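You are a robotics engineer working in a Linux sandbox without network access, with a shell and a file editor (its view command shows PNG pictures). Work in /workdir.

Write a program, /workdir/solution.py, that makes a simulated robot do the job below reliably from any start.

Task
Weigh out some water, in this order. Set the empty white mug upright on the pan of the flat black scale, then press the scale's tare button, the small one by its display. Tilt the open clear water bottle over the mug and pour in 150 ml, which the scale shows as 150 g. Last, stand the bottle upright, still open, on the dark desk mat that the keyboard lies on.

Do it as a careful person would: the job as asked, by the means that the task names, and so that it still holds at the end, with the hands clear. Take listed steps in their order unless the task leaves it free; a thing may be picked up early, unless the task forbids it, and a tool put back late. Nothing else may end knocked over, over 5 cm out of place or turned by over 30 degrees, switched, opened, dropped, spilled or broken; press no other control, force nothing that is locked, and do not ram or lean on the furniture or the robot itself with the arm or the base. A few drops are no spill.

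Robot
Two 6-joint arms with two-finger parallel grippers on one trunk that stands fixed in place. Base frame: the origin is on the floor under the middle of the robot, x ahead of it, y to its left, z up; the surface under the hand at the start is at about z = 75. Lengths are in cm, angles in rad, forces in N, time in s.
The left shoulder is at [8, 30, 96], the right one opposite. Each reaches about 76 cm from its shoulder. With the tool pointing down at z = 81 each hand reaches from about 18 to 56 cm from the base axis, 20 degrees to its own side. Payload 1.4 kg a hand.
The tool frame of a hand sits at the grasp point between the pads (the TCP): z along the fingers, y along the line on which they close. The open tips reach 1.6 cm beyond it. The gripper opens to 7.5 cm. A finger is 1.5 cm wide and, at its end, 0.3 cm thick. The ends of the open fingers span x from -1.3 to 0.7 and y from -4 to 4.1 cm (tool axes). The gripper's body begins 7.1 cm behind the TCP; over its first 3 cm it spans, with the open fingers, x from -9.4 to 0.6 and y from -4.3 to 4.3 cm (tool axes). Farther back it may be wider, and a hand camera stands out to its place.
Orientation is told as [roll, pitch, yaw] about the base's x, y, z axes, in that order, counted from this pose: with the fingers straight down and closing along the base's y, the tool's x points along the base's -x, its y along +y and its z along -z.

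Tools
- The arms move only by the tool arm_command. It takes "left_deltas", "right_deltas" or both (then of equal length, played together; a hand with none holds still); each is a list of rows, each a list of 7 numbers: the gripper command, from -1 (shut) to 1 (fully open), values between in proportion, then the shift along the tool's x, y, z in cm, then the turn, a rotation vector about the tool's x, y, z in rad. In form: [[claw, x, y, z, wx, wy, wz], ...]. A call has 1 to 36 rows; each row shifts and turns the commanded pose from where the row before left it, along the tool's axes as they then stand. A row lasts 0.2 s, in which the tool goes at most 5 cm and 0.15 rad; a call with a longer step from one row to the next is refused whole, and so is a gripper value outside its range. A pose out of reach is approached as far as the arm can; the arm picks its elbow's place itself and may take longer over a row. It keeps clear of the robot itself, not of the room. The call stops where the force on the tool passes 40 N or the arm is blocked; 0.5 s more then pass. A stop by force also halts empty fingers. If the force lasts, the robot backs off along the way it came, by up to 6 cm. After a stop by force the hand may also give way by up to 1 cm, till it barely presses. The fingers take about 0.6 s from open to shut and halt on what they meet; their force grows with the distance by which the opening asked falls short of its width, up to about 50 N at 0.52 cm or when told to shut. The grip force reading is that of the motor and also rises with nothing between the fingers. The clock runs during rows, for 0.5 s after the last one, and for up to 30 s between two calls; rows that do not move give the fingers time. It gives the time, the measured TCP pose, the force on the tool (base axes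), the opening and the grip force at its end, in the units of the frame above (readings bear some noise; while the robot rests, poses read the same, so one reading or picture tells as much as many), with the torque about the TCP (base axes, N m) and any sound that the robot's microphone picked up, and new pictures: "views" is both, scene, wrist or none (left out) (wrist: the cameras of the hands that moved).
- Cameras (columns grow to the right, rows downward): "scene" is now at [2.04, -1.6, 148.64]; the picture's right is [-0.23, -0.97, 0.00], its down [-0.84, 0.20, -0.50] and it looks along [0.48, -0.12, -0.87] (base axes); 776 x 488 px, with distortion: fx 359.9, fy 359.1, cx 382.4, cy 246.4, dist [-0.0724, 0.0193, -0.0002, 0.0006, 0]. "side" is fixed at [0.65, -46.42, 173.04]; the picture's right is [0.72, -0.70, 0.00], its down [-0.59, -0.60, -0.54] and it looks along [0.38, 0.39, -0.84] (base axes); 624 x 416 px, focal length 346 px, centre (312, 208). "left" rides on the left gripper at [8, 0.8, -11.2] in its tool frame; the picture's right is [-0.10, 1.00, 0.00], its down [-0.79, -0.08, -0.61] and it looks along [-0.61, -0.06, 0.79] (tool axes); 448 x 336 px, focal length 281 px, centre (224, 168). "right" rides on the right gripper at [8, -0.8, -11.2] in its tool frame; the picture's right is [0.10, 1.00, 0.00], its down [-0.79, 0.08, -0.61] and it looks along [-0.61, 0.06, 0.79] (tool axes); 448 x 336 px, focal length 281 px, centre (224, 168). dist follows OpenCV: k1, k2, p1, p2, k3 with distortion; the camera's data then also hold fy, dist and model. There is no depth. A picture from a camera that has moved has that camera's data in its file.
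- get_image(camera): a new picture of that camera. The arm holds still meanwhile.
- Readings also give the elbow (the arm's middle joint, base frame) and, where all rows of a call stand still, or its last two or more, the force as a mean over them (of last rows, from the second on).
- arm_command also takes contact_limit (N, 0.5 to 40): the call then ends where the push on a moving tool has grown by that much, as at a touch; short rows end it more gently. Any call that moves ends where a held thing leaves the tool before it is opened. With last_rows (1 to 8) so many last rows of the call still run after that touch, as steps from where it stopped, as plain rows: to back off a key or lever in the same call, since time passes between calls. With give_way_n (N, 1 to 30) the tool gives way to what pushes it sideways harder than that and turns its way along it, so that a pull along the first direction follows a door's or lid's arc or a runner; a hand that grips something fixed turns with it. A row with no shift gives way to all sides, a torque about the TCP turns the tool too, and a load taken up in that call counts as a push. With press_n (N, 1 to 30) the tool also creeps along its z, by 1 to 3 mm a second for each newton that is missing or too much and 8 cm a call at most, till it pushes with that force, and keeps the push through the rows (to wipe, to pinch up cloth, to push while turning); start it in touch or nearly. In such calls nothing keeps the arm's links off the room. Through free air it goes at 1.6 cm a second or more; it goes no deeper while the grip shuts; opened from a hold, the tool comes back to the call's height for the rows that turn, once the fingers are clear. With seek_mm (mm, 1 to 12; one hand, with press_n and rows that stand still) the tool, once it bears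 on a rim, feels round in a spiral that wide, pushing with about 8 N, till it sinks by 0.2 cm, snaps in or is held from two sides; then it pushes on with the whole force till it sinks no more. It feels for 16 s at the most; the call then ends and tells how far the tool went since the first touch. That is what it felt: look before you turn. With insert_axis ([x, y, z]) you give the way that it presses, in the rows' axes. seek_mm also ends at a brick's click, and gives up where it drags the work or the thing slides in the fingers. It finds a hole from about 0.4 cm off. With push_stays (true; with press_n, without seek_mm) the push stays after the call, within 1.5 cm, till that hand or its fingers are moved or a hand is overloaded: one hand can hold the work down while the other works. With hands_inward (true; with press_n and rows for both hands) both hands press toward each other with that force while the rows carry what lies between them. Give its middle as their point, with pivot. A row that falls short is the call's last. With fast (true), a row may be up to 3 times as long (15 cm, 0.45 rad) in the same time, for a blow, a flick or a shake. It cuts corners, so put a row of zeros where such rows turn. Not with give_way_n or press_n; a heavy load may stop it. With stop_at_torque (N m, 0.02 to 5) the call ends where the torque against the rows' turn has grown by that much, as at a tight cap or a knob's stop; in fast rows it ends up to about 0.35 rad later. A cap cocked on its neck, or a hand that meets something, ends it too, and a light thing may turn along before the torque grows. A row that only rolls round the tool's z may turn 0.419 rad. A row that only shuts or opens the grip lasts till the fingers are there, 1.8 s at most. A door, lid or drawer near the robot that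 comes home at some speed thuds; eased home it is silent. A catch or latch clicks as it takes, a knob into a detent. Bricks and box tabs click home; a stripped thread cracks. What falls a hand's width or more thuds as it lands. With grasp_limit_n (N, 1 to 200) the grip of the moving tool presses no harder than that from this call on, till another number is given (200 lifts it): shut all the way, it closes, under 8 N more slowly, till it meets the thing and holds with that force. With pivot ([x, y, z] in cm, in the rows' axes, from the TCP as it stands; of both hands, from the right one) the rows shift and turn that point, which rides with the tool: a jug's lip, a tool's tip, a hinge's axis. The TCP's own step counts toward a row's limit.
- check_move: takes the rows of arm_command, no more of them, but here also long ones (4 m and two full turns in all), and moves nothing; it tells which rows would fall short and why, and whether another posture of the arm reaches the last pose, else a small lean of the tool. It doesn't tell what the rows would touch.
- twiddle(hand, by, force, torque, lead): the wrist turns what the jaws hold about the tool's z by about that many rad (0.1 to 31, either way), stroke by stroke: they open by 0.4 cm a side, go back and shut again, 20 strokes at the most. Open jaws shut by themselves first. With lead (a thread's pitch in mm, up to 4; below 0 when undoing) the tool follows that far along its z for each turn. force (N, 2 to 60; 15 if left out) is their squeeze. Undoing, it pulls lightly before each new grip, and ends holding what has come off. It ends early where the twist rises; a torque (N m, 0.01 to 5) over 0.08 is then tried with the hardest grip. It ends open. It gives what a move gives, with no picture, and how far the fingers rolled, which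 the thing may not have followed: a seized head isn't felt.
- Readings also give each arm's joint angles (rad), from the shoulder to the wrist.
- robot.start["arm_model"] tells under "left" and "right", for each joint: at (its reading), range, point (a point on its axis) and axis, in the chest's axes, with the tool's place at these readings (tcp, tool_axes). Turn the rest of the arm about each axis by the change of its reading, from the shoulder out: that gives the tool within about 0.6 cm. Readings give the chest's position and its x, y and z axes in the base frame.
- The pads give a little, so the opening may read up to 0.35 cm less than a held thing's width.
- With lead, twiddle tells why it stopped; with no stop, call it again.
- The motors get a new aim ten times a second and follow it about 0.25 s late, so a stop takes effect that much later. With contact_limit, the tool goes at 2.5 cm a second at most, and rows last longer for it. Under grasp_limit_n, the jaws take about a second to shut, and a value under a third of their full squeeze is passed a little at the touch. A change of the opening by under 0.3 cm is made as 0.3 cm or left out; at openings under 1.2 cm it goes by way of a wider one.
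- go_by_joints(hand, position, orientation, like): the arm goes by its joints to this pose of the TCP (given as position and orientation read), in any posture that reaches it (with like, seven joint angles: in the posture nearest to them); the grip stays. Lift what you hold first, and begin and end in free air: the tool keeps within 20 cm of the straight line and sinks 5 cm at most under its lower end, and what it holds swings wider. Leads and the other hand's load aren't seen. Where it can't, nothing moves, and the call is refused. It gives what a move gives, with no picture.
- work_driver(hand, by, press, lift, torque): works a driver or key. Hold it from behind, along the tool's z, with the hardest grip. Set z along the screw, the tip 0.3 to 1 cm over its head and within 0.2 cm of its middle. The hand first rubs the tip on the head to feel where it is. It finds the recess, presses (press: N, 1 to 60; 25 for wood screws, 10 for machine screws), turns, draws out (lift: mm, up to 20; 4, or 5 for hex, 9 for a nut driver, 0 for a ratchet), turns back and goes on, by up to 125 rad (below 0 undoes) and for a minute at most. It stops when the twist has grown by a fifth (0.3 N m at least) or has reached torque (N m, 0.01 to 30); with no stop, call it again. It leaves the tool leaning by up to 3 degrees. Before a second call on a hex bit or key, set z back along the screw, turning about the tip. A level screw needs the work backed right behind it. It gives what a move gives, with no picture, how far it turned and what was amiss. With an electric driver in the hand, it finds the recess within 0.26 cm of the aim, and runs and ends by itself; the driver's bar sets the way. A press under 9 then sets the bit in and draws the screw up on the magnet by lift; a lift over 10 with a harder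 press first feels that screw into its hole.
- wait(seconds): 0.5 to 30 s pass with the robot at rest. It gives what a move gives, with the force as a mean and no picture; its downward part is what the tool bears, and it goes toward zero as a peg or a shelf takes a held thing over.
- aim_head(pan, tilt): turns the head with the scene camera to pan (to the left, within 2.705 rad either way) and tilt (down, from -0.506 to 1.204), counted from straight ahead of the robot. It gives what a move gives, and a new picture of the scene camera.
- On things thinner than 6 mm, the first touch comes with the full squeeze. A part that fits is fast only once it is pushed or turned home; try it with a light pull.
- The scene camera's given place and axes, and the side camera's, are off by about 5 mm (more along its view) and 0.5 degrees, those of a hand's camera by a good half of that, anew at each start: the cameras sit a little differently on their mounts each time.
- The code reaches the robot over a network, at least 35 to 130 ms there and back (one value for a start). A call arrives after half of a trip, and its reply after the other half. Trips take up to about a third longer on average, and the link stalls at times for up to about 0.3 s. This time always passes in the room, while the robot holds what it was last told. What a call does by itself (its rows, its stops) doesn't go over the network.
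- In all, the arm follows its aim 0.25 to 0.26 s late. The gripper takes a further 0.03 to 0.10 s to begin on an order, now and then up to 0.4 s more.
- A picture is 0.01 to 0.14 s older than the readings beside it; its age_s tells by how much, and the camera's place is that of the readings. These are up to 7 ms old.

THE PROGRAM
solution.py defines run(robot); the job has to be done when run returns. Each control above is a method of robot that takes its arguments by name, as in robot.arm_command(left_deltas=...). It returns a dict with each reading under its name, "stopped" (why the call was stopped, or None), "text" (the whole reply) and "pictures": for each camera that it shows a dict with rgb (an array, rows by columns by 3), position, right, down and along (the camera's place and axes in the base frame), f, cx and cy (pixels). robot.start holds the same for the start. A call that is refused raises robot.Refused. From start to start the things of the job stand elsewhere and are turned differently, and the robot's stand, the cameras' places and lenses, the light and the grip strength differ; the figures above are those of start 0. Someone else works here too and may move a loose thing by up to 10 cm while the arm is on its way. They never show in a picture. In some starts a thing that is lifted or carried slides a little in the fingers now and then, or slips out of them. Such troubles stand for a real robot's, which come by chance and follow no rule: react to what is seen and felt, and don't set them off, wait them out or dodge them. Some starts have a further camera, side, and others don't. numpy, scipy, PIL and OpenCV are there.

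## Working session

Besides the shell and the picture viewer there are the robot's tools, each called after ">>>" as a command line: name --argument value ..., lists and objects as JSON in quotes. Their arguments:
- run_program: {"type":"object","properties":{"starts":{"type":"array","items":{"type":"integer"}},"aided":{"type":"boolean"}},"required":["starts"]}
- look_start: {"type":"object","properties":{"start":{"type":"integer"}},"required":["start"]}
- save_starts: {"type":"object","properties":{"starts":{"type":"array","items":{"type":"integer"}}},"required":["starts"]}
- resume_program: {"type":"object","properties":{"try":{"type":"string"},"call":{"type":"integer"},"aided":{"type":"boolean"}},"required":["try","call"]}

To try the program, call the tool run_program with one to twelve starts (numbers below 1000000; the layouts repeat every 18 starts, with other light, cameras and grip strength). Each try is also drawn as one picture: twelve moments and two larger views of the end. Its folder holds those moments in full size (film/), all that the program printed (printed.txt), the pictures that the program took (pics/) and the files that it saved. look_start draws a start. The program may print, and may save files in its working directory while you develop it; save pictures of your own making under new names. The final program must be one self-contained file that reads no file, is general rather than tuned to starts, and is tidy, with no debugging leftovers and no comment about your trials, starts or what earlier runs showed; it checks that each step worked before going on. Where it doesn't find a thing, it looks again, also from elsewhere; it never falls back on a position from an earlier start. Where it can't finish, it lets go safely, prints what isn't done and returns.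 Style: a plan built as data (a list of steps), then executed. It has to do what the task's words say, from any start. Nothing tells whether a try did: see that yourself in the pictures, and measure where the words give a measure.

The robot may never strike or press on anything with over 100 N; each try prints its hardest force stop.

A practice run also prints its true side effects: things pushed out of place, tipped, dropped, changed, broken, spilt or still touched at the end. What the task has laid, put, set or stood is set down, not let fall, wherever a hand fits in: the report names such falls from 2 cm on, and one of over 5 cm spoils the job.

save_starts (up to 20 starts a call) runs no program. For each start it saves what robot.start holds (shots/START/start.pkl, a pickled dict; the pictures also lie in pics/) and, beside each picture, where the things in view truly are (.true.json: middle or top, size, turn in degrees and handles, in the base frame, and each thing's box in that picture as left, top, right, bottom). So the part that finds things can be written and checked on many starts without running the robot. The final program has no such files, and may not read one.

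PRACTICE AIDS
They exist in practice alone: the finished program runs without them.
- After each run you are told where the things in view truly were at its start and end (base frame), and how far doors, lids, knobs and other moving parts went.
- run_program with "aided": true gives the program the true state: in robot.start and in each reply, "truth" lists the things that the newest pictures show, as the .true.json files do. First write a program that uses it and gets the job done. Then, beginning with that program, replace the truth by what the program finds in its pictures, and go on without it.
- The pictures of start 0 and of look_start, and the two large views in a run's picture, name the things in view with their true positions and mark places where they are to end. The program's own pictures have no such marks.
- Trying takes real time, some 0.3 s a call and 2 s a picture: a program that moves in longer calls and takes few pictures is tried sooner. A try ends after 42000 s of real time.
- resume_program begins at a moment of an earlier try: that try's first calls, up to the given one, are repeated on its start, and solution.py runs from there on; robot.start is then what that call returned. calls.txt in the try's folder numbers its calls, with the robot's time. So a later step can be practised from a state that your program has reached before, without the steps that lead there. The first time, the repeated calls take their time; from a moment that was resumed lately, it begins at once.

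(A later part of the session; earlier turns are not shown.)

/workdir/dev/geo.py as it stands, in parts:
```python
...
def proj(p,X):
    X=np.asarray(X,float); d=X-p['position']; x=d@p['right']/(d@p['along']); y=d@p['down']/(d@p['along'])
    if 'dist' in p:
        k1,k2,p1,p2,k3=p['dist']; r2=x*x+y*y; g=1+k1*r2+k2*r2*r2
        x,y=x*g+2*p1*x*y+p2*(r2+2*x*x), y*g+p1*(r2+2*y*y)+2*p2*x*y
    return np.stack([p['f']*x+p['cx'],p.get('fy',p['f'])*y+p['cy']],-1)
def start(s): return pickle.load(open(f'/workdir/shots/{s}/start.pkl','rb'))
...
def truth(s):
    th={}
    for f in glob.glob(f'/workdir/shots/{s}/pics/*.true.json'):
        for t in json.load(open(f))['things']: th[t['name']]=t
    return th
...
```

View /workdir/dev/m1.png

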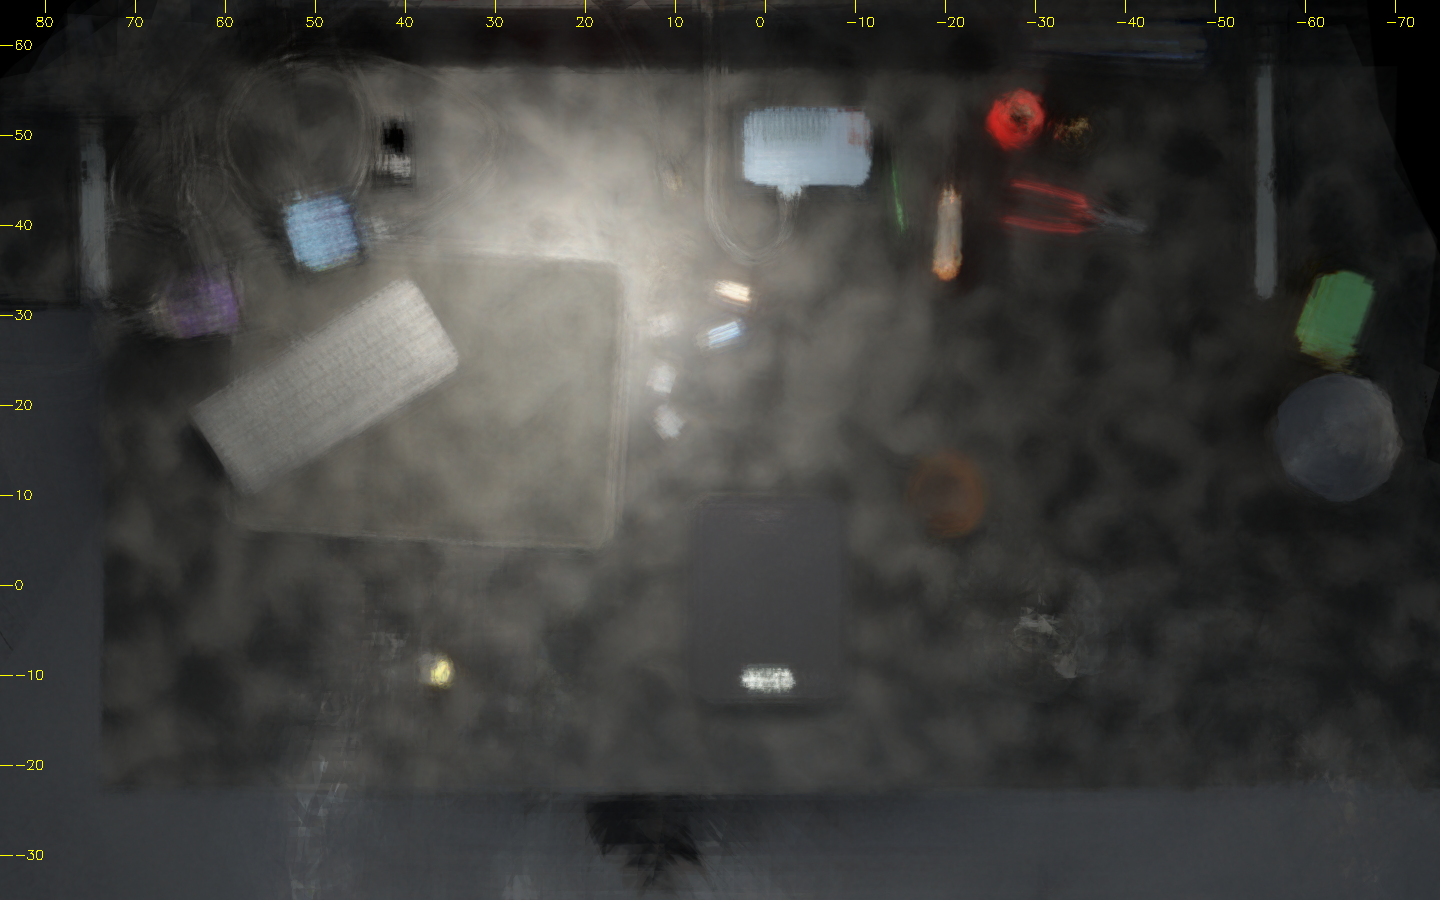

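```bash
cd /workdir/dev; cat > t1.py <<'E'
from geo import *
for s in range(36):
    st=start(s); p=st['pictures']['left']; th=truth(s)
    hsv=cv2.cvtColor(p['rgb'],cv2.COLOR_RGB2HSV); m=((hsv[...,0]>15)&(hsv[...,0]<40)&(hsv[...,1]>60)&(hsv[...,2]>150)).astype(np.uint8)
    n,l,stt,c=cv2.connectedComponentsWithStats(m)
    if n<2: continue
    k=1+np.argmax(stt[1:,4]); 
    if stt[k,4]<500 or stt[k,1]==0 or stt[k,0]==0: continue
    X=np.array(th['lid']['centre'])+[0,0,.1]; u=proj(p,X); d=np.linalg.norm(X-p['position'])
    print(s,u.round(0),(c[k]-u).round(1),'cm',((c[k]-u)/p['f']*d).round(2), st['left_position'])
m=start(0)['arm_model']
for s in (0,1,5,9):
  for h in('left','right'):
    m=start(s)['arm_model'][h]; P=np.array(m['point']); A=np.array(m['axis']); q=m['at']; R=np.array(m['tool_axes'])
    up=P[3]-P[1]; fo=P[4]-P[3]; rad=np.cross(A[1],[0,0,1])
    w=P[4]+((P[5]-P[4])@np.cross(A[1],A[5]))*np.cross(A[1],A[5])
    print(s,h,np.linalg.norm(up).round(2),(np.arctan2(up@rad,up[2])-q[1]).round(4),np.linalg.norm(fo).round(2),(np.arctan2(fo@rad,fo[2])-q[1]-q[3]).round(4),np.linalg.norm(w-P[4]).round(2),(R@(np.array(m['tcp'])-w)).round(2), (R@(np.array(m['tcp'])-P[6])).round(2), (P[1]-P[0])@rad)
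E
python3 t1.py
```

```text
5 [284.  63.] [ 1.6 12.5] cm [0.14 1.14] [39.94, 30.07, 88.6]
7 [165.  73.] [ -4.1 -19.4] cm [-0.38 -1.83] [39.91, 30.07, 89.21]
11 [168.  76.] [4.1 5.4] cm [0.38 0.5 ] [39.84, 29.85, 88.6]
16 [284. 119.] [1.2 4.8] cm [0.11 0.48] [39.77, 29.91, 88.57]
23 [282.  52.] [5.4 8.6] cm [0.5  0.79] [40.39, 29.95, 88.98]
25 [168.  74.] [ -3.1 -15.8] cm [-0.29 -1.48] [39.94, 30.05, 88.97]
0 left 26.4 0.0002 25.22 -0.2404 7.4 [4.400e+00 1.000e-02 1.663e+01] [ 4.4   0.   13.11] 2.000022
0 right 26.4 -0.0002 25.22 -0.2403 7.41 [ 4.41 -0.   16.63] [ 4.41  0.   13.11] 2.00471
1 left 26.4 -0.0 25.23 -0.2401 7.39 [ 4.4   0.   16.63] [ 4.4 -0.  13.1] 2.000048
1 right 26.4 -0.0 25.22 -0.2401 7.39 [ 4.4  -0.   16.64] [ 4.4  0.  13.1] 2.000047
5 left 26.4 -0.0001 25.23 -0.2403 7.4 [ 4.4  -0.   16.62] [ 4.4  -0.   13.09] 2.000042
5 right 26.4 -0.0002 25.23 -0.2403 7.4 [ 4.4  -0.   16.63] [ 4.4 -0.  13.1] 2.000046
9 left 26.4 -0.0 25.22 -0.2404 7.41 [ 4.4   0.   16.63] [ 4.4  -0.   13.11] 2.000039
9 right 26.4 -0.0 25.22 -0.2403 7.4 [ 4.39  0.   16.63] [ 4.4   0.   13.11] 2.000045
```

```bash
mkdir -p /workdir/dev/src; cd /workdir/dev; cat > src/a_head.py <<'E'
"""Weigh out 150 g of water: mug onto the scale, tare, pour, bottle onto the desk mat.

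Lengths are in cm and angles in rad.  Poses are 4 x 4 matrices in the robot's base frame.
"""
import itertools
from dataclasses import dataclass, field

import cv2
import numpy as np
from scipy import ndimage
from scipy.optimize import least_squares
from scipy.spatial.transform import Rotation

TARGET_G = 150
HANDS = ("left", "right")
UP = np.array([0.0, 0.0, 1.0])

# Sizes of the things of the job.
DESK_Z = 75.0
MUG_R, MUG_H = 3.9, 9.5
BOTTLE_R, BOTTLE_H = 3.2, 21.3
SCALE_H = 1.8


class Trouble(Exception):
    """A step did not work."""


# ---------------------------------------------------------------- geometry

def unit(v):
    v = np.asarray(v, float)
    return v / np.linalg.norm(v, axis=-1, keepdims=True)


def wrap(angle):
    return (angle + np.pi) % (2 * np.pi) - np.pi


def heading(angle):
    return np.array([np.cos(angle), np.sin(angle), 0.0])


def bearing(v):
    return np.arctan2(v[1], v[0])


def at_height(p, z):
    return np.array([p[0], p[1], z], float)


def turn(rotvec):
    return Rotation.from_rotvec(rotvec).as_matrix()


def frame(axes=None, origin=(0, 0, 0)):
    pose = np.eye(4)
    if axes is not None:
        pose[:3, :3] = axes
    pose[:3, 3] = origin
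    return pose


def apply(pose, points):
    return np.asarray(points, float) @ pose[:3, :3].T + pose[:3, 3]


def shifted(pose, shift):
    return frame(origin=shift) @ pose


def tool_axes(yaw, dip):
    """Fingers that point to `yaw`, `dip` below the horizon, and close level."""
    z = np.cos(dip) * heading(yaw) - np.sin(dip) * UP
    y = heading(yaw + np.pi / 2)
    return np.column_stack([np.cross(y, z), y, z])


def tool_pose(axes, point, target):
    """The pose with these axes that has `point` (tool frame) at `target`."""
    return frame(axes, np.asarray(target, float) - axes @ np.asarray(point, float))


def difference(a, b):
    """Shift and rotation vector that lead from pose a to pose b, in a's axes."""
    step = np.linalg.inv(a) @ b
    return step[:3, 3], Rotation.from_matrix(step[:3, :3]).as_rotvec()


def between(a, b, cm=1.5, rad=0.08):
    """Poses on the straight way from a (left out) to b."""
    shift, rot = difference(a, b)
    n = max(1, int(np.ceil(max(np.linalg.norm(shift) / cm, np.linalg.norm(rot) / rad))))
    return [a @ frame(turn(rot * k / n), shift * k / n) for k in range(1, n + 1)]

E
cat > src/b_kin.py <<'E'

# ---------------------------------------------------------------- arm model

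def hand_balls(opening):
    """Balls (x, y, z, radius) in the tool frame that cover a hand."""
    balls = [(-4.4, 0, z, 3.2) for z in (-17, -14, -11)]
    balls += [(x, y, -8.1, 1.7) for x in (-8, -4.4, -0.8) for y in (-3, 0, 3)]
    balls += [(x, 0, -12.4, 1.3) for x in (0.5, 3, 5.5)] + [(8.8, 0, -11.9, 2.3)]
    for side in (-1, 1):
        for x, z, r in ((-0.3, 1.1, 0.5), (-0.4, -0.2, 0.6), (-0.3, -2, 0.8), (-1.8, -2, 0.8),
                        (-0.3, -4, 1), (-2.3, -4, 1), (-4.3, -4, 1),
                        (-0.5, -6.2, 1.2), (-3.2, -6.2, 1.2), (-5.9, -6.2, 1.2), (-8.6, -6.2, 1.2)):
            balls.append((x, side * (opening / 2 + r), z, r))
    return np.array(balls, float)


class Kinematics:
    """One arm: swivel, shoulder, elbow, wrist pitch, wrist yaw and roll, measured on arm_model."""

    def __init__(self, model, chest):
        used = [0, 1, 3, 4, 5, 6]
        point = np.array(model["point"])[used] + chest
        axis, at = np.array(model["axis"])[used], np.array(model["at"])[used]
        out = np.cross(axis[1], UP)
        upper, fore = point[2] - point[1], point[3] - point[2]
        along = np.cross(axis[1], axis[4])
        wrist = point[3] + ((point[4] - point[3]) @ along) * along
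        self.base = at_height(point[0], point[1][2])
        self.offset = (point[1] - point[0]) @ out
        self.upper, self.fore = np.linalg.norm(upper), np.linalg.norm(fore)
        self.crook = np.arctan2(fore @ out, fore[2]) - at[1] - at[2]
        self.neck = np.linalg.norm(wrist - point[3])
        self.tcp = np.array(model["tool_axes"]) @ (np.array(model["tcp"]) + chest - wrist)
        limits = np.array(model["range"])[used]
        limits[4] -= limits[4].mean()
        limits[0] = -2.3, 2.3
        self.low, self.high = limits.T

    @staticmethod
    def ray(swivel, angle):
        return np.stack([np.sin(angle) * np.cos(swivel), np.sin(angle) * np.sin(swivel), np.cos(angle)], -1)

    def chain(self, q):
        """For rows of joint angles: the points and axes along the arm, and the tool's poses."""
        swivel, a, b, c, yaw, roll = np.atleast_2d(q).T
        shoulder = self.base + self.offset * self.ray(swivel, np.pi / 2 + 0 * a)
        elbow = shoulder + self.upper * self.ray(swivel, a)
        corner = elbow + 6 * self.ray(swivel, a + b - np.pi / 2)
        pitch = elbow + self.fore * self.ray(swivel, a + b + self.crook)
        along, across = self.ray(swivel, a + b + c), self.ray(swivel, a + b + c + np.pi / 2)
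        wrist = pitch + self.neck * along
        z = np.cos(yaw)[:, None] * along + np.sin(yaw)[:, None] * np.cross(along, across)
        x = np.cos(roll)[:, None] * across + np.sin(roll)[:, None] * np.cross(z, across)
        poses = np.tile(np.eye(4), (len(a), 1, 1))
        poses[:, :3, :3] = np.stack([x, np.cross(z, x), z], -1)
        poses[:, :3, 3] = wrist + poses[:, :3, :3] @ self.tcp
        return shoulder, elbow, corner, pitch, wrist, across, poses

    def poses(self, q):
        return self.chain(q)[-1]

    def joints(self, poses):
        """Joint angles for each pose, elbow up; NaN where the arm is too short."""
        poses = np.asarray(poses).reshape(-1, 4, 4)
        x, z = poses[:, :3, 0], poses[:, :3, 2]
        wrist = poses[:, :3, 3] - poses[:, :3, :3] @ self.tcp - self.base
        swivel = np.arctan2(wrist[:, 1], wrist[:, 0])
        out = self.ray(swivel, np.pi / 2 + 0 * swivel)
        total = np.arctan2((z * out).sum(1), z[:, 2]) % (2 * np.pi)
        along, across = self.ray(swivel, total), self.ray(swivel, total + np.pi / 2)
        yaw = np.arcsin(np.clip((z * np.cross(along, across)).sum(1), -1, 1))
        roll = np.arctan2((x * np.cross(z, across)).sum(1), (x * across).sum(1))
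        pitch = wrist - self.neck * along - self.offset * out
        r, h = (pitch * out).sum(1), pitch[:, 2]
        with np.errstate(invalid="ignore"):
            bend = np.arccos((r * r + h * h - self.upper ** 2 - self.fore ** 2) / (2 * self.upper * self.fore))
        a = np.arctan2(r, h) - np.arctan2(self.fore * np.sin(bend), self.upper + self.fore * np.cos(bend))
        b = bend - self.crook
        return np.stack([swivel, a, b, total - a - b, yaw, roll], -1)

    def slack(self, q):
        """How far each posture is from a joint's end or a singular one; below 0 if out of reach."""
        q = np.atleast_2d(q)
        ends = np.minimum(q - self.low, self.high - q).min(1)
        wrist = self.chain(np.nan_to_num(q))[4]
        singular = np.minimum.reduce([q[:, 2] + self.crook - 0.3, 1.45 - abs(q[:, 4]),
                                      (np.linalg.norm((wrist - self.base)[:, :2], axis=1) - 11) / 20])
        return np.nan_to_num(np.minimum(ends, singular), nan=-1)

    def balls(self, q, carried):
        """Centres and radii of balls that cover the arm and, last, `carried` (tool frame)."""
        shoulder, elbow, corner, pitch, wrist, across, poses = self.chain(np.nan_to_num(q))
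        links = [(shoulder + (elbow - shoulder) * t, 4.0) for t in (0.25, 0.5, 0.75)] + [(elbow, 4.8)]
        links += [(corner + (pitch - corner) * t, 3.8) for t in (0, 0.25, 0.5, 0.75, 1)]
        links += [((pitch + wrist) / 2, 3.4), (wrist - 4.5 * across, 3.6), (wrist - 7.5 * across, 3.8)]
        hand = carried[:, :3] @ poses[:, :3, :3].transpose(0, 2, 1) + poses[:, None, :3, 3]
        centres = np.concatenate([np.stack([c for c, _ in links], 1), hand], 1)
        return centres, np.concatenate([[r for _, r in links], carried[:, 3]])


LINK_BALLS, UPPER_BALLS = 12, 3


def box_distance(points, low, high):
    beyond = np.maximum(np.subtract(low, points), np.subtract(points, high))
    return np.linalg.norm(np.maximum(beyond, 0), axis=-1) + np.minimum(beyond.max(-1), 0)


def column_distance(points, centre, radius, top):
    side = np.linalg.norm(points[..., :2] - np.asarray(centre)[:2], axis=-1) - radius
    above = points[..., 2] - top
    return np.hypot(np.maximum(side, 0), np.maximum(above, 0)) + np.minimum(np.maximum(side, above), 0)


@dataclass
class Space:
    """What one arm has to keep clear of."""
    arm: Kinematics
    carried: np.ndarray                              # balls of the hand and its load
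    columns: list = field(default_factory=list)      # (centre, radius, top) of standing things
    others: tuple = None                             # balls of the other arm
    floor: float = DESK_Z

    def clearance(self, q):
        centres, radii = self.arm.balls(q, self.carried)
        gaps = [centres[..., 2] - self.floor,
                box_distance(centres, (-9, -44, 79), (16, 44, 86.4)),
                column_distance(centres, (-3, 0), 4, 200)]
        gaps += [column_distance(centres, *column) for column in self.columns]
        gap = (np.min(gaps, 0) - radii).min(1)
        hand, hand_radii = centres[:, LINK_BALLS - 3:], radii[LINK_BALLS - 3:]
        gap = np.minimum(gap, (column_distance(hand, self.arm.base, 5.5, 100) - hand_radii).min(1))
        pairs = [(hand, hand_radii, centres[:, :UPPER_BALLS], radii[:UPPER_BALLS]),
                 (centres[:, LINK_BALLS + 12:], radii[LINK_BALLS + 12:], centres[:, 3:7], radii[3:7])]
        if self.others is not None:
            pairs.append((centres, radii + 1, *self.others))
        for a, ra, b, rb in pairs:
            squares = (a * a).sum(-1)[:, :, None] + (b * b).sum(-1)[:, None] - 2 * a @ b.transpose(0, 2, 1)
            gap = np.minimum(gap, (np.sqrt(np.maximum(squares, 0)) - ra[:, None] - rb).min((1, 2)))
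        return gap

E
cat > lib.py <<'E'
import glob as _g
for _f in sorted(_g.glob('/workdir/dev/src/*.py')): exec(compile(open(_f).read(),_f,'exec'))
import geo
np.set_printoptions(precision=2,suppress=True,linewidth=200)
E
cat > t1.py <<'E'
from lib import *
st=geo.start(0)
K={h:Kinematics(st['arm_model'][h],np.array(st['chest position'])) for h in HANDS}
for h in HANDS:
    T=geo.pose(st,h); q=K[h].joints(T); print(q, st[h+'_joint angles'], abs(K[h].poses(q)-T).max())
for s in range(18):
    th=geo.truth(s); b=np.array(th['water bottle']['centre']); pan=th['parts scale pan']['top']
    k=K['left']; sp=Space(k,hand_balls(7.5),[(pan,6,86.3)])
    line=''
    az=bearing(b-k.base)
    for dip in (10,20,30):
        ok=[]
        for psi in range(-110,111,5):
            A=tool_axes(az+np.radians(psi),np.radians(dip)); G=tool_pose(A,(0,0,-.5),at_height(b,85.5))
            P=[shifted(G,-d*heading(az+np.radians(psi))) for d in (0,3,6.5)]
            q=k.joints(P); 
            if k.slack(q).min()>.08 and sp.clearance(q).min()>1: ok.append(psi)
        runs=np.split(np.array(ok),np.where(np.diff(ok)>5)[0]+1)
        line+=f' dip{dip}: '+' '.join(f'{r[0]}..{r[-1]}' for r in runs if len(r))
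    print(s,'r',np.linalg.norm((b-k.base)[:2]).round(0),'az',np.degrees(az).round(0),line)
E
python3 t1.py
```

```text
[[-0.    0.47  1.63  1.05 -0.01  0.  ]] [0.002, 0.466, 0.0, 1.625, 1.045, 1.564, -0.005] 2.1316282072803006e-14
[[-0.85  0.48  1.62  1.04 -0.01 -0.85]] [-0.848, 0.478, 0.0, 1.62, 1.044, 1.578, -0.846] 1.4210854715202004e-14
0 r 34.0 az -31.0  dip10: -40..-35 dip20: -60..-30 dip30: -70..-20
1 r 39.0 az -20.0  dip10: -50..-30 30..50 dip20: -65..-15 15..65 dip30: -70..70
2 r 33.0 az -30.0  dip10: -40..-35 dip20: -60..-30 dip30: -65..-20
3 r 33.0 az -5.0  dip10: -40..-35 35..40 dip20: -60..-30 30..60 dip30: -65..-20 25..65
4 r 46.0 az -19.0  dip10: -55..-20 20..55 dip20: -70..70 dip30: -75..75
5 r 40.0 az -13.0  dip10: -50..-30 30..50 dip20: -65..65 dip30: -75..75
6 r 39.0 az -28.0  dip10: -50..-30 30..50 dip20: -65..-10 10..65 dip30: -75..75
7 r 37.0 az -32.0  dip10: -45..-30 dip20: -65..-20 65..65 dip30: -70..0 65..70
8 r 30.0 az -34.0  dip10:  dip20: -55..-35 dip30: -65..-25
9 r 33.0 az -5.0  dip10: -40..-35 35..40 dip20: -60..-30 30..60 dip30: -65..-20 25..65
10 r 24.0 az 62.0  dip10:  dip20:  dip30: 
11 r 35.0 az -30.0  dip10: -45..-35 dip20: -60..-25 dip30: -70..-15 70..70
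12 r 51.0 az -23.0  dip10: -55..55 dip20: -70..65 dip30: -75..65
13 r 30.0 az -28.0  dip10:  dip20: -55..-35 dip30: -65..-25
14 r 41.0 az -10.0  dip10: -50..-25 25..50 dip20: -65..65 dip30: -75..75
15 r 40.0 az -24.0  dip10: -50..-30 30..50 dip20: -65..65 dip30: -75..75
16 r 40.0 az -13.0  dip10: -50..-30 30..50 dip20: -65..65 dip30: -75..75
17 r 48.0 az -28.0  dip10: -55..-10 10..45 dip20: -70..50 dip30: -75..55
```

```bash
cd /workdir/dev; cat > t1.py <<'E'
from lib import *
st=geo.start(0)
K={h:Kinematics(st['arm_model'][h],np.array(st['chest position'])) for h in HANDS}
s=10
th=geo.truth(s); b=np.array(th['water bottle']['centre']); pan=th['parts scale pan']['top']
k=K['left']; sp=Space(k,hand_balls(7.5),[(pan,6,86.3)])
az=bearing(b-k.base)
for dip in (20,30,40):
    for psi in list(range(20,61,5))+[-40,-45,-50]:
        A=tool_axes(az+np.radians(psi),np.radians(dip)); G=tool_pose(A,(0,0,-.5),at_height(b,86.5))
        P=[shifted(G,-d*heading(az+np.radians(psi))) for d in (0,3,6.5)]
        q=k.joints(P); print(dip,psi,q[0],q[2],k.slack(q),sp.clearance(q))
E
python3 t1.py
```

```text
20 20 [ 0.68 -0.48  3.21 -0.69  0.7  -0.31] [ 0.12 -0.93  3.13  0.34  1.14 -0.92] [-0.15 -0.16 -0.13] [-3.13 -3.53 -3.99]
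20 25 [ 0.62 -0.42  3.16 -0.63  0.83 -0.41] [ 0.08 -0.6   3.03  0.37  1.2  -1.21] [-0.11 -0.1  -0.04] [-1.93 -2.07 -2.23]
20 30 [ 0.57 -0.37  3.1  -0.54  0.95 -0.53] [ 0.07 -0.35  2.92  0.5   1.22 -1.48] [-0.05 -0.02  0.04] [-0.74 -0.61 -0.47]
20 35 [ 0.53 -0.31  3.03 -0.4   1.05 -0.68] [ 0.07 -0.16  2.8   0.65  1.22 -1.73] [0.02 0.09 0.13] [ 0.46  0.6  -0.04]
20 40 [ 0.5  -0.25  2.95 -0.22  1.12 -0.86] [ 0.08 -0.01  2.7   0.81  1.2  -1.94] [0.1  0.2  0.12] [ 1.47  0.58 -0.21]
20 45 [ 0.49 -0.17  2.85  0.    1.18 -1.08] [ 0.1   0.11  2.6   0.94  1.17 -2.11] [ 0.2   0.23 -0.05] [ 1.38  0.58 -0.23]
20 50 [ 0.48 -0.08  2.74  0.25  1.21 -1.32] [ 0.12  0.21  2.5   1.06  1.14 -2.24] [ 0.24  0.24 -0.18] [ 1.34  0.58 -0.23]
20 55 [ 0.47  0.03  2.63  0.5   1.22 -1.58] [ 0.15  0.29  2.41  1.16  1.1  -2.35] [ 0.23  0.06 -0.29] [ 1.32  0.58 -0.23]
20 60 [ 0.48  0.14  2.52  0.73  1.21 -1.82] [ 0.18  0.36  2.33  1.25  1.06 -2.44] [ 0.24 -0.11 -0.38] [1.32 0.49 0.09]
20 -40 [ 1.67 -0.25  2.95 -0.22 -1.12  0.86] [ 2.09 -0.01  2.7   0.81 -1.2   1.94] [0.1  0.2  0.12] [-0.52 -1.66 -2.99]
20 -45 [ 1.69 -0.18  2.85  0.   -1.18  1.08] [ 2.07  0.11  2.6   0.94 -1.17  2.11] [ 0.2   0.23 -0.05] [ 0.61 -0.29 -1.33]
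20 -50 [ 1.7  -0.08  2.74  0.25 -1.21  1.32] [ 2.05  0.21  2.5   1.06 -1.14  2.24] [ 0.24  0.24 -0.18] [1.3  0.89 0.37]
30 20 [ 0.78 -0.6   3.05 -0.25  0.56 -0.37] [ 0.32 -0.97  3.05  0.41  0.89 -0.79] [ 0.   -0.02 -0.1 ] [-3.2  -3.6  -4.06]
30 25 [ 0.72 -0.54  3.02 -0.21  0.67 -0.48] [ 0.26 -0.74  2.98  0.42  0.97 -1.  ] [ 0.04  0.03 -0.02] [-1.96 -2.1  -2.26]
30 30 [ 0.68 -0.48  2.97 -0.15  0.77 -0.6 ] [ 0.23 -0.55  2.91  0.47  1.02 -1.21] [0.08 0.09 0.05] [-0.71 -0.59 -0.45]
30 35 [ 0.64 -0.41  2.92 -0.07  0.86 -0.73] [ 0.21 -0.38  2.82  0.56  1.04 -1.41] [0.14 0.16 0.13] [ 0.53  0.91 -0.06]
30 40 [ 0.61 -0.34  2.86  0.03  0.93 -0.87] [ 0.21 -0.24  2.73  0.66  1.05 -1.59] [0.2  0.23 0.21] [ 1.75  1.12 -0.26]
30 45 [ 0.59 -0.26  2.79  0.16  0.98 -1.03] [ 0.21 -0.12  2.64  0.77  1.04 -1.75] [0.27 0.29 0.29] [ 2.34  1.11 -0.3 ]
30 50 [ 0.58 -0.18  2.71  0.3   1.02 -1.21] [ 0.22 -0.01  2.56  0.87  1.02 -1.89] [0.34 0.36 0.16] [ 2.27  1.01 -0.3 ]
30 55 [ 0.57 -0.1   2.63  0.45  1.04 -1.39] [ 0.24  0.08  2.47  0.97  1.   -2.02] [0.41 0.37 0.04] [ 2.09  0.85 -0.3 ]
30 60 [ 0.57 -0.02  2.55  0.6   1.05 -1.56] [ 0.26  0.17  2.39  1.06  0.97 -2.13] [ 0.4   0.21 -0.07] [1.92 0.73 0.03]
30 -40 [ 1.56 -0.34  2.86  0.03 -0.93  0.87] [ 1.97 -0.24  2.73  0.66 -1.05  1.59] [0.2  0.23 0.21] [-0.73 -1.87 -3.2 ]
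30 -45 [ 1.58 -0.26  2.79  0.16 -0.98  1.03] [ 1.96 -0.12  2.64  0.77 -1.04  1.75] [0.27 0.29 0.29] [ 0.44 -0.45 -1.5 ]
30 -50 [ 1.6  -0.19  2.71  0.3  -1.02  1.21] [ 1.95 -0.01  2.56  0.87 -1.02  1.9 ] [0.34 0.36 0.16] [1.65 1.   0.26]
40 20 [ 0.87 -0.55  2.9  -0.    0.42 -0.39] [ 0.52 -0.89  2.96  0.45  0.65 -0.7 ] [ 0.15  0.08 -0.04] [-1.61 -1.61 -1.61]
40 25 [ 0.83 -0.5   2.88  0.03  0.51 -0.49] [ 0.45 -0.75  2.91  0.46  0.74 -0.87] [0.18 0.12 0.02] [-1.54 -1.59 -1.61]
40 30 [ 0.79 -0.46  2.84  0.08  0.6  -0.61] [ 0.4  -0.61  2.85  0.5   0.8  -1.04] [0.21 0.16 0.08] [-0.57 -0.45 -0.32]
40 35 [ 0.76 -0.41  2.8   0.13  0.67 -0.72] [ 0.37 -0.48  2.79  0.55  0.84 -1.2 ] [0.25 0.21 0.15] [ 0.62  1.   -0.07]
40 40 [ 0.73 -0.35  2.76  0.2   0.73 -0.85] [ 0.35 -0.36  2.72  0.62  0.86 -1.36] [0.29 0.26 0.22] [ 1.84  1.65 -0.31]
40 45 [ 0.71 -0.29  2.71  0.29  0.78 -0.98] [ 0.35 -0.25  2.65  0.69  0.87 -1.5 ] [0.34 0.31 0.29] [ 3.04  1.47 -0.39]
40 50 [ 0.69 -0.23  2.66  0.38  0.82 -1.12] [ 0.35 -0.16  2.58  0.77  0.87 -1.64] [0.4  0.37 0.36] [ 2.88  1.27 -0.39]
40 55 [ 0.68 -0.17  2.6   0.47  0.85 -1.26] [ 0.35 -0.07  2.5   0.85  0.86 -1.76] [0.44 0.42 0.3 ] [ 2.67  1.1  -0.39]
40 60 [ 0.68 -0.11  2.54  0.58  0.87 -1.4 ] [ 0.36  0.01  2.43  0.93  0.85 -1.88] [0.48 0.44 0.18] [ 2.49  0.98 -0.05]
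40 -40 [ 1.45 -0.35  2.76  0.2  -0.73  0.85] [ 1.82 -0.36  2.72  0.62 -0.86  1.36] [0.29 0.26 0.22] [-0.63 -1.51 -1.61]
40 -45 [ 1.47 -0.3   2.71  0.29 -0.78  0.98] [ 1.83 -0.25  2.65  0.69 -0.87  1.5 ] [0.34 0.31 0.29] [ 0.49 -0.36 -1.27]
40 -50 [ 1.48 -0.23  2.66  0.38 -0.82  1.12] [ 1.83 -0.16  2.58  0.77 -0.87  1.64] [0.4  0.37 0.36] [1.68 1.05 0.32]
```

```bash
cd /workdir/dev; cat > t1.py <<'E'
from lib import *
st=geo.start(0)
K={h:Kinematics(st['arm_model'][h],np.array(st['chest position'])) for h in HANDS}
k=K['left']
hg=10.5
for s in (1,5,3,0,6,10):
  th=geo.truth(s); pan=np.array(th['parts scale pan']['top']); az=bearing(pan-k.base)
  print('layout',s,pan,'az',np.degrees(az).round())
  for dip in (25,):
    sp=Space(k,hand_balls(6.4),[(pan,4.5,86.3)],floor=76.8)
    for beta in range(-120,121,15):
        line=''
        for al in range(-180,180,10):
            a=az+np.radians(al); A=tool_axes(a+np.radians(beta),np.radians(dip)); mouth=A.T@UP*(21.3-hg)+[0,0,-.5]
            ax=np.cross(UP,heading(a))
            P=[tool_pose(turn(ax*np.radians(t))@A,mouth,at_height(pan,86.3+h)-1.0*heading(a)) for t,h in((35,10),(50,8),(60,6.5),(70,5.5),(80,4.5),(90,4),(100,4))]
            q=k.joints(P); sl=k.slack(q).min(); c=sp.clearance(q).min()
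            line+= ' .' if sl<0.05 else (' x' if c<1 else f'{min(9,int(sl*20)):2d}')
        print(f'{beta:5d}',line)
    print('     ',''.join(f'{a//10:2d}' if a%30==0 and a>-100 else '  ' for a in range(-180,180,10)))
E
python3 t1.py
```

```text
layout 1 [44.8 -1.  76.8] az -39.0
 -120  . . . . . . . . . . . . . . . . . . . . . . . . . . . . . . . . . . . .
 -105  . . . . . . . . . . . . . . . . . . . . . . . . . . . . . . . . . . . .
  -90  . . . . . . . . . . . . . . . . . . . . . . . . . . . . . . x x x x x x
  -75  . . . . . . . . . . . . . . . . . . . . . . . x x x x x x x x x x x . .
  -60  . . . . . . . . . . . . . . . . . . . . . . x x x x x x x x . . . . . .
  -45  . . . . . . . . . . . . . . . . . . . . . . x x x x x x x x . . . . . .
  -30  . . . . . . . . . . . . . . . . . . . . . . . x x x x x x . . . . . . .
  -15  . . . . . . . . . . . . . . . . . . . . . . . . 2 6 9 9 4 . . . . . . .
    0  . . . . . . . . . . . . . . . . . . . . . . . . . . . . . . . . . . . .
   15  . . . . . . . . 4 9 9 6 2 . . . . . . . . . . . . . . . . . . . . . . .
   30  . . . . . . . . x x x x x x . . . . . . . . . . . . . . . . . . . . . .
   45  . . . . . . . x x x x x x x x . . . . . . . . . . . . . . . . . . . . .
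   60  . . . . . . . x x x x x x x x . . . . . . . . . . . . . . . . . . . . .
   75  . . . x x x x x x x x x x x . . . . . . . . . . . . . . . . . . . . . .
   90  . x x x x x x . . . . . . . . . . . . . . . . . . . . . . . . . . . . .
  105  . . . . . . . . . . . . . . . . . . . . . . . . . . . . . . . . . . . .
  120  . . . . . . . . . . . . . . . . . . . . . . . . . . . . . . . . . . . .
                        -9    -6    -3     0     3     6     9    12    15    
layout 5 [49.8 -1.  76.8] az -35.0
 -120  . . . . . . . . . . . . . . . . . . . . . . . . . . . . . . . . . . . .
 -105  . . . . . . . . . . . . . . . . . . . . . . . . . . . . . . . . . . . .
  -90  . . . . . . . . . . . . . . . . . . . . . . . . x x x x x x x x x x x x
  -75  . . . . . . . . . . . . . . . . . . . . . . . x x x x x x x x x x x . .
  -60  . . . . . . . . . . . . . . . . . . . . . . x x x x x x x x x . . . . .
  -45  . . . . . . . . . . . . . . . . . . . . . . x x x x x x x x . . . . . .
  -30  . . . . . . . . . . . . . . . . . . . . . . . x x x x x x . . . . . . .
  -15  . . . . . . . . . . . . . . . . . . . . . . . . . . 5 1 . . . . . . . .
    0  . . . . . . . . . . . . . . . . . . . . . . . . . . . . . . . . . . . .
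   15  . . . . . . . . . 1 5 . . . . . . . . . . . . . . . . . . . . . . . . .
   30  . . . . . . . . x x x x x x . . . . . . . . . . . . . . . . . . . . . .
   45  . . . . . . . x x x x x x x x . . . . . . . . . . . . . . . . . . . . .
   60  . . . . . . x x x x x x x x x . . . . . . . . . . . . . . . . . . . . .
   75  . . . x x x x x x x x x x x . . . . . . . . . . . . . . . . . . . . . .
   90  . x x x x x x x x x x x x . . . . . . . . . . . . . . . . . . . . . . .
  105  . . . . . . . . . . . . . . . . . . . . . . . . . . . . . . . . . . . .
  120  . . . . . . . . . . . . . . . . . . . . . . . . . . . . . . . . . . . .
                        -9    -6    -3     0     3     6     9    12    15    
layout 3 [54.8 -1.  76.8] az -32.0
 -120  . . . . . . . . . . . . . . . . . . . . . . . . . . . . . . . . . . . .
 -105  . . . . . . . . . . . . . . . . . . . . . . . . . . . . . . . x x x x .
  -90  . . . . . . . . . . . . . . . . . . . . . . . x x x x x x x x x x x x .
  -75  . . . . . . . . . . . . . . . . . . . . . . . x x x x x x x x x x . . .
  -60  . . . . . . . . . . . . . . . . . . . . . . x x x x x x x x x . . . . .
  -45  . . . . . . . . . . . . . . . . . . . . . . . x x x x x x x . . . . . .
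  -30  . . . . . . . . . . . . . . . . . . . . . . . . . x x x . . . . . . . .
  -15  . . . . . . . . . . . . . . . . . . . . . . . . . . . . . . . . . . . .
    0  . . . . . . . . . . . . . . . . . . . . . . . . . . . . . . . . . . . .
   15  . . . . . . . . . . . . . . . . . . . . . . . . . . . . . . . . . . . .
   30  . . . . . . . . . x x x . . . . . . . . . . . . . . . . . . . . . . . .
   45  . . . . . . . x x x x x x x . . . . . . . . . . . . . . . . . . . . . .
   60  . . . . . . x x x x x x x x x . . . . . . . . . . . . . . . . . . . . .
   75  . . . . x x x x x x x x x x . . . . . . . . . . . . . . . . . . . . . .
   90  . . x x x x x x x x x x x x . . . . . . . . . . . . . . . . . . . . . .
  105  . . x x x x . . . . . . . . . . . . . . . . . . . . . . . . . . . . . .
  120  . . . . . . . . . . . . . . . . . . . . . . . . . . . . . . . . . . . .
                        -9    -6    -3     0     3     6     9    12    15    
layout 0 [ 49.8 -11.   76.8] az -43.0
 -120  . . . . . . . . . . . . . . . . . . . . . . . . . . . . . . . . x . . .
 -105  . . . . . . . . . . . . . . . . . . . . . . . . . . . . . x x x x x . .
  -90  . . . . . . . . . . . . . . . . . . . . . . . x x x x x x x x x x x . .
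  -75  . . . . . . . . . . . . . . . . . . . . . . . x x x x x x x x x x . . .
  -60  . . . . . . . . . . . . . . . . . . . . . . . x x x x x x x x . . . . .
  -45  . . . . . . . . . . . . . . . . . . . . . . . . x x x x x . . . . . . .
  -30  . . . . . . . . . . . . . . . . . . . . . . . . . . x . . . . . . . . .
  -15  . . . . . . . . . . . . . . . . . . . . . . . . . . . . . . . . . . . .
    0  . . . . . . . . . . . . . . . . . . . . . . . . . . . . . . . . . . . .
   15  . . . . . . . . . . . . . . . . . . . . . . . . . . . . . . . . . . . .
   30  . . . . . . . . . . x . . . . . . . . . . . . . . . . . . . . . . . . .
   45  . . . . . . . . x x x x x . . . . . . . . . . . . . . . . . . . . . . .
   60  . . . . . . x x x x x x x x . . . . . . . . . . . . . . . . . . . . . .
   75  . . . . x x x x x x x x x x . . . . . . . . . . . . . . . . . . . . . .
   90  . . . x x x x x x x x x x x . . . . . . . . . . . . . . . . . . . . . .
  105  . . . x x x x x . . . . . . . . . . . . . . . . . . . . . . . . . . . .
  120  . . . . x . . . . . . . . . . . . . . . . . . . . . . . . . . . . . . .
                        -9    -6    -3     0     3     6     9    12    15    
layout 6 [ 54.8 -11.   76.8] az -40.0
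 -120  . . . . . . . . . . . . . . . . . . . . . . . . . . . . . x x . . . . .
 -105  . . . . . . . . . . . . . . . . . . . . . . . . . . x x x x x x x . . .
  -90  . . . . . . . . . . . . . . . . . . . . . . . x x x x x x x x x x . . .
  -75  . . . . . . . . . . . . . . . . . . . . . . . x x x x x x x x x . . . .
  -60  . . . . . . . . . . . . . . . . . . . . . . . . x x x x x x . . . . . .
  -45  . . . . . . . . . . . . . . . . . . . . . . . . . x x x . . . . . . . .
  -30  . . . . . . . . . . . . . . . . . . . . . . . . . . . . . . . . . . . .
  -15  . . . . . . . . . . . . . . . . . . . . . . . . . . . . . . . . . . . .
    0  . . . . . . . . . . . . . . . . . . . . . . . . . . . . . . . . . . . .
   15  . . . . . . . . . . . . . . . . . . . . . . . . . . . . . . . . . . . .
   30  . . . . . . . . . . . . . . . . . . . . . . . . . . . . . . . . . . . .
   45  . . . . . . . . . x x x . . . . . . . . . . . . . . . . . . . . . . . .
   60  . . . . . . . x x x x x x . . . . . . . . . . . . . . . . . . . . . . .
   75  . . . . . x x x x x x x x x . . . . . . . . . . . . . . . . . . . . . .
   90  . . . . x x x x x x x x x x . . . . . . . . . . . . . . . . . . . . . .
  105  . . . . x x x x x x x . . . . . . . . . . . . . . . . . . . . . . . . .
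  120  . . . . . . x x . . . . . . . . . . . . . . . . . . . . . . . . . . . .
                        -9    -6    -3     0     3     6     9    12    15    
layout 10 [39.5 31.  76.8] az 2.0
 -120  . . . . . . . . . . . . . . . . . . . . . . . . . . . . . . . . . . . .
 -105  . . . . . . . . . . . . . . . . . . . . . . . . . . . . . . . . . . . .
  -90  . . . . . . . . . . . . . . . . . . . . . . . . . . . . . . . . . . . .
  -75  . . . . . . . . . . . . . . . . . . . . . . x x x x . . . . . x x . . .
  -60  . . . . . . . . . . . . . . . . . . . . . x x x x x x x x x . . . . . .
  -45  . . . . . . . . . . . . . . . . . . . . x x x x x x x x x . . . . . . .
  -30  . . . . . . . . . . . . . . . . . . . . x x x x x x x x x . . . . . . .
  -15  . . . . . . . . . . 1 1 . . . . . . . . 1 3 4 7 9 9 9 6 2 . . . . . . .
    0  . . . . . . . . . 2 5 7 5 3 2 1 . . . . . 1 2 3 5 7 5 2 . . . . . . . .
   15  . . . . . . . . 2 6 9 9 9 7 4 3 1 . . . . . . . . 1 1 . . . . . . . . .
   30  . . . . . . . . x x x x x x x x x . . . . . . . . . . . . . . . . . . .
   45  . . . . . . . . x x x x x x x x x . . . . . . . . . . . . . . . . . . .
   60  . . . . . . . x x x x x x x x x . . . . . . . . . . . . . . . . . . . .
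   75  . . . . x x . . . . . x x x x . . . . . . . . . . . . . . . . . . . . .
   90  . . . . . . . . . . . . . . . . . . . . . . . . . . . . . . . . . . . .
  105  . . . . . . . . . . . . . . . . . . . . . . . . . . . . . . . . . . . .
  120  . . . . . . . . . . . . . . . . . . . . . . . . . . . . . . . . . . . .
                        -9    -6    -3     0     3     6     9    12    15    
```

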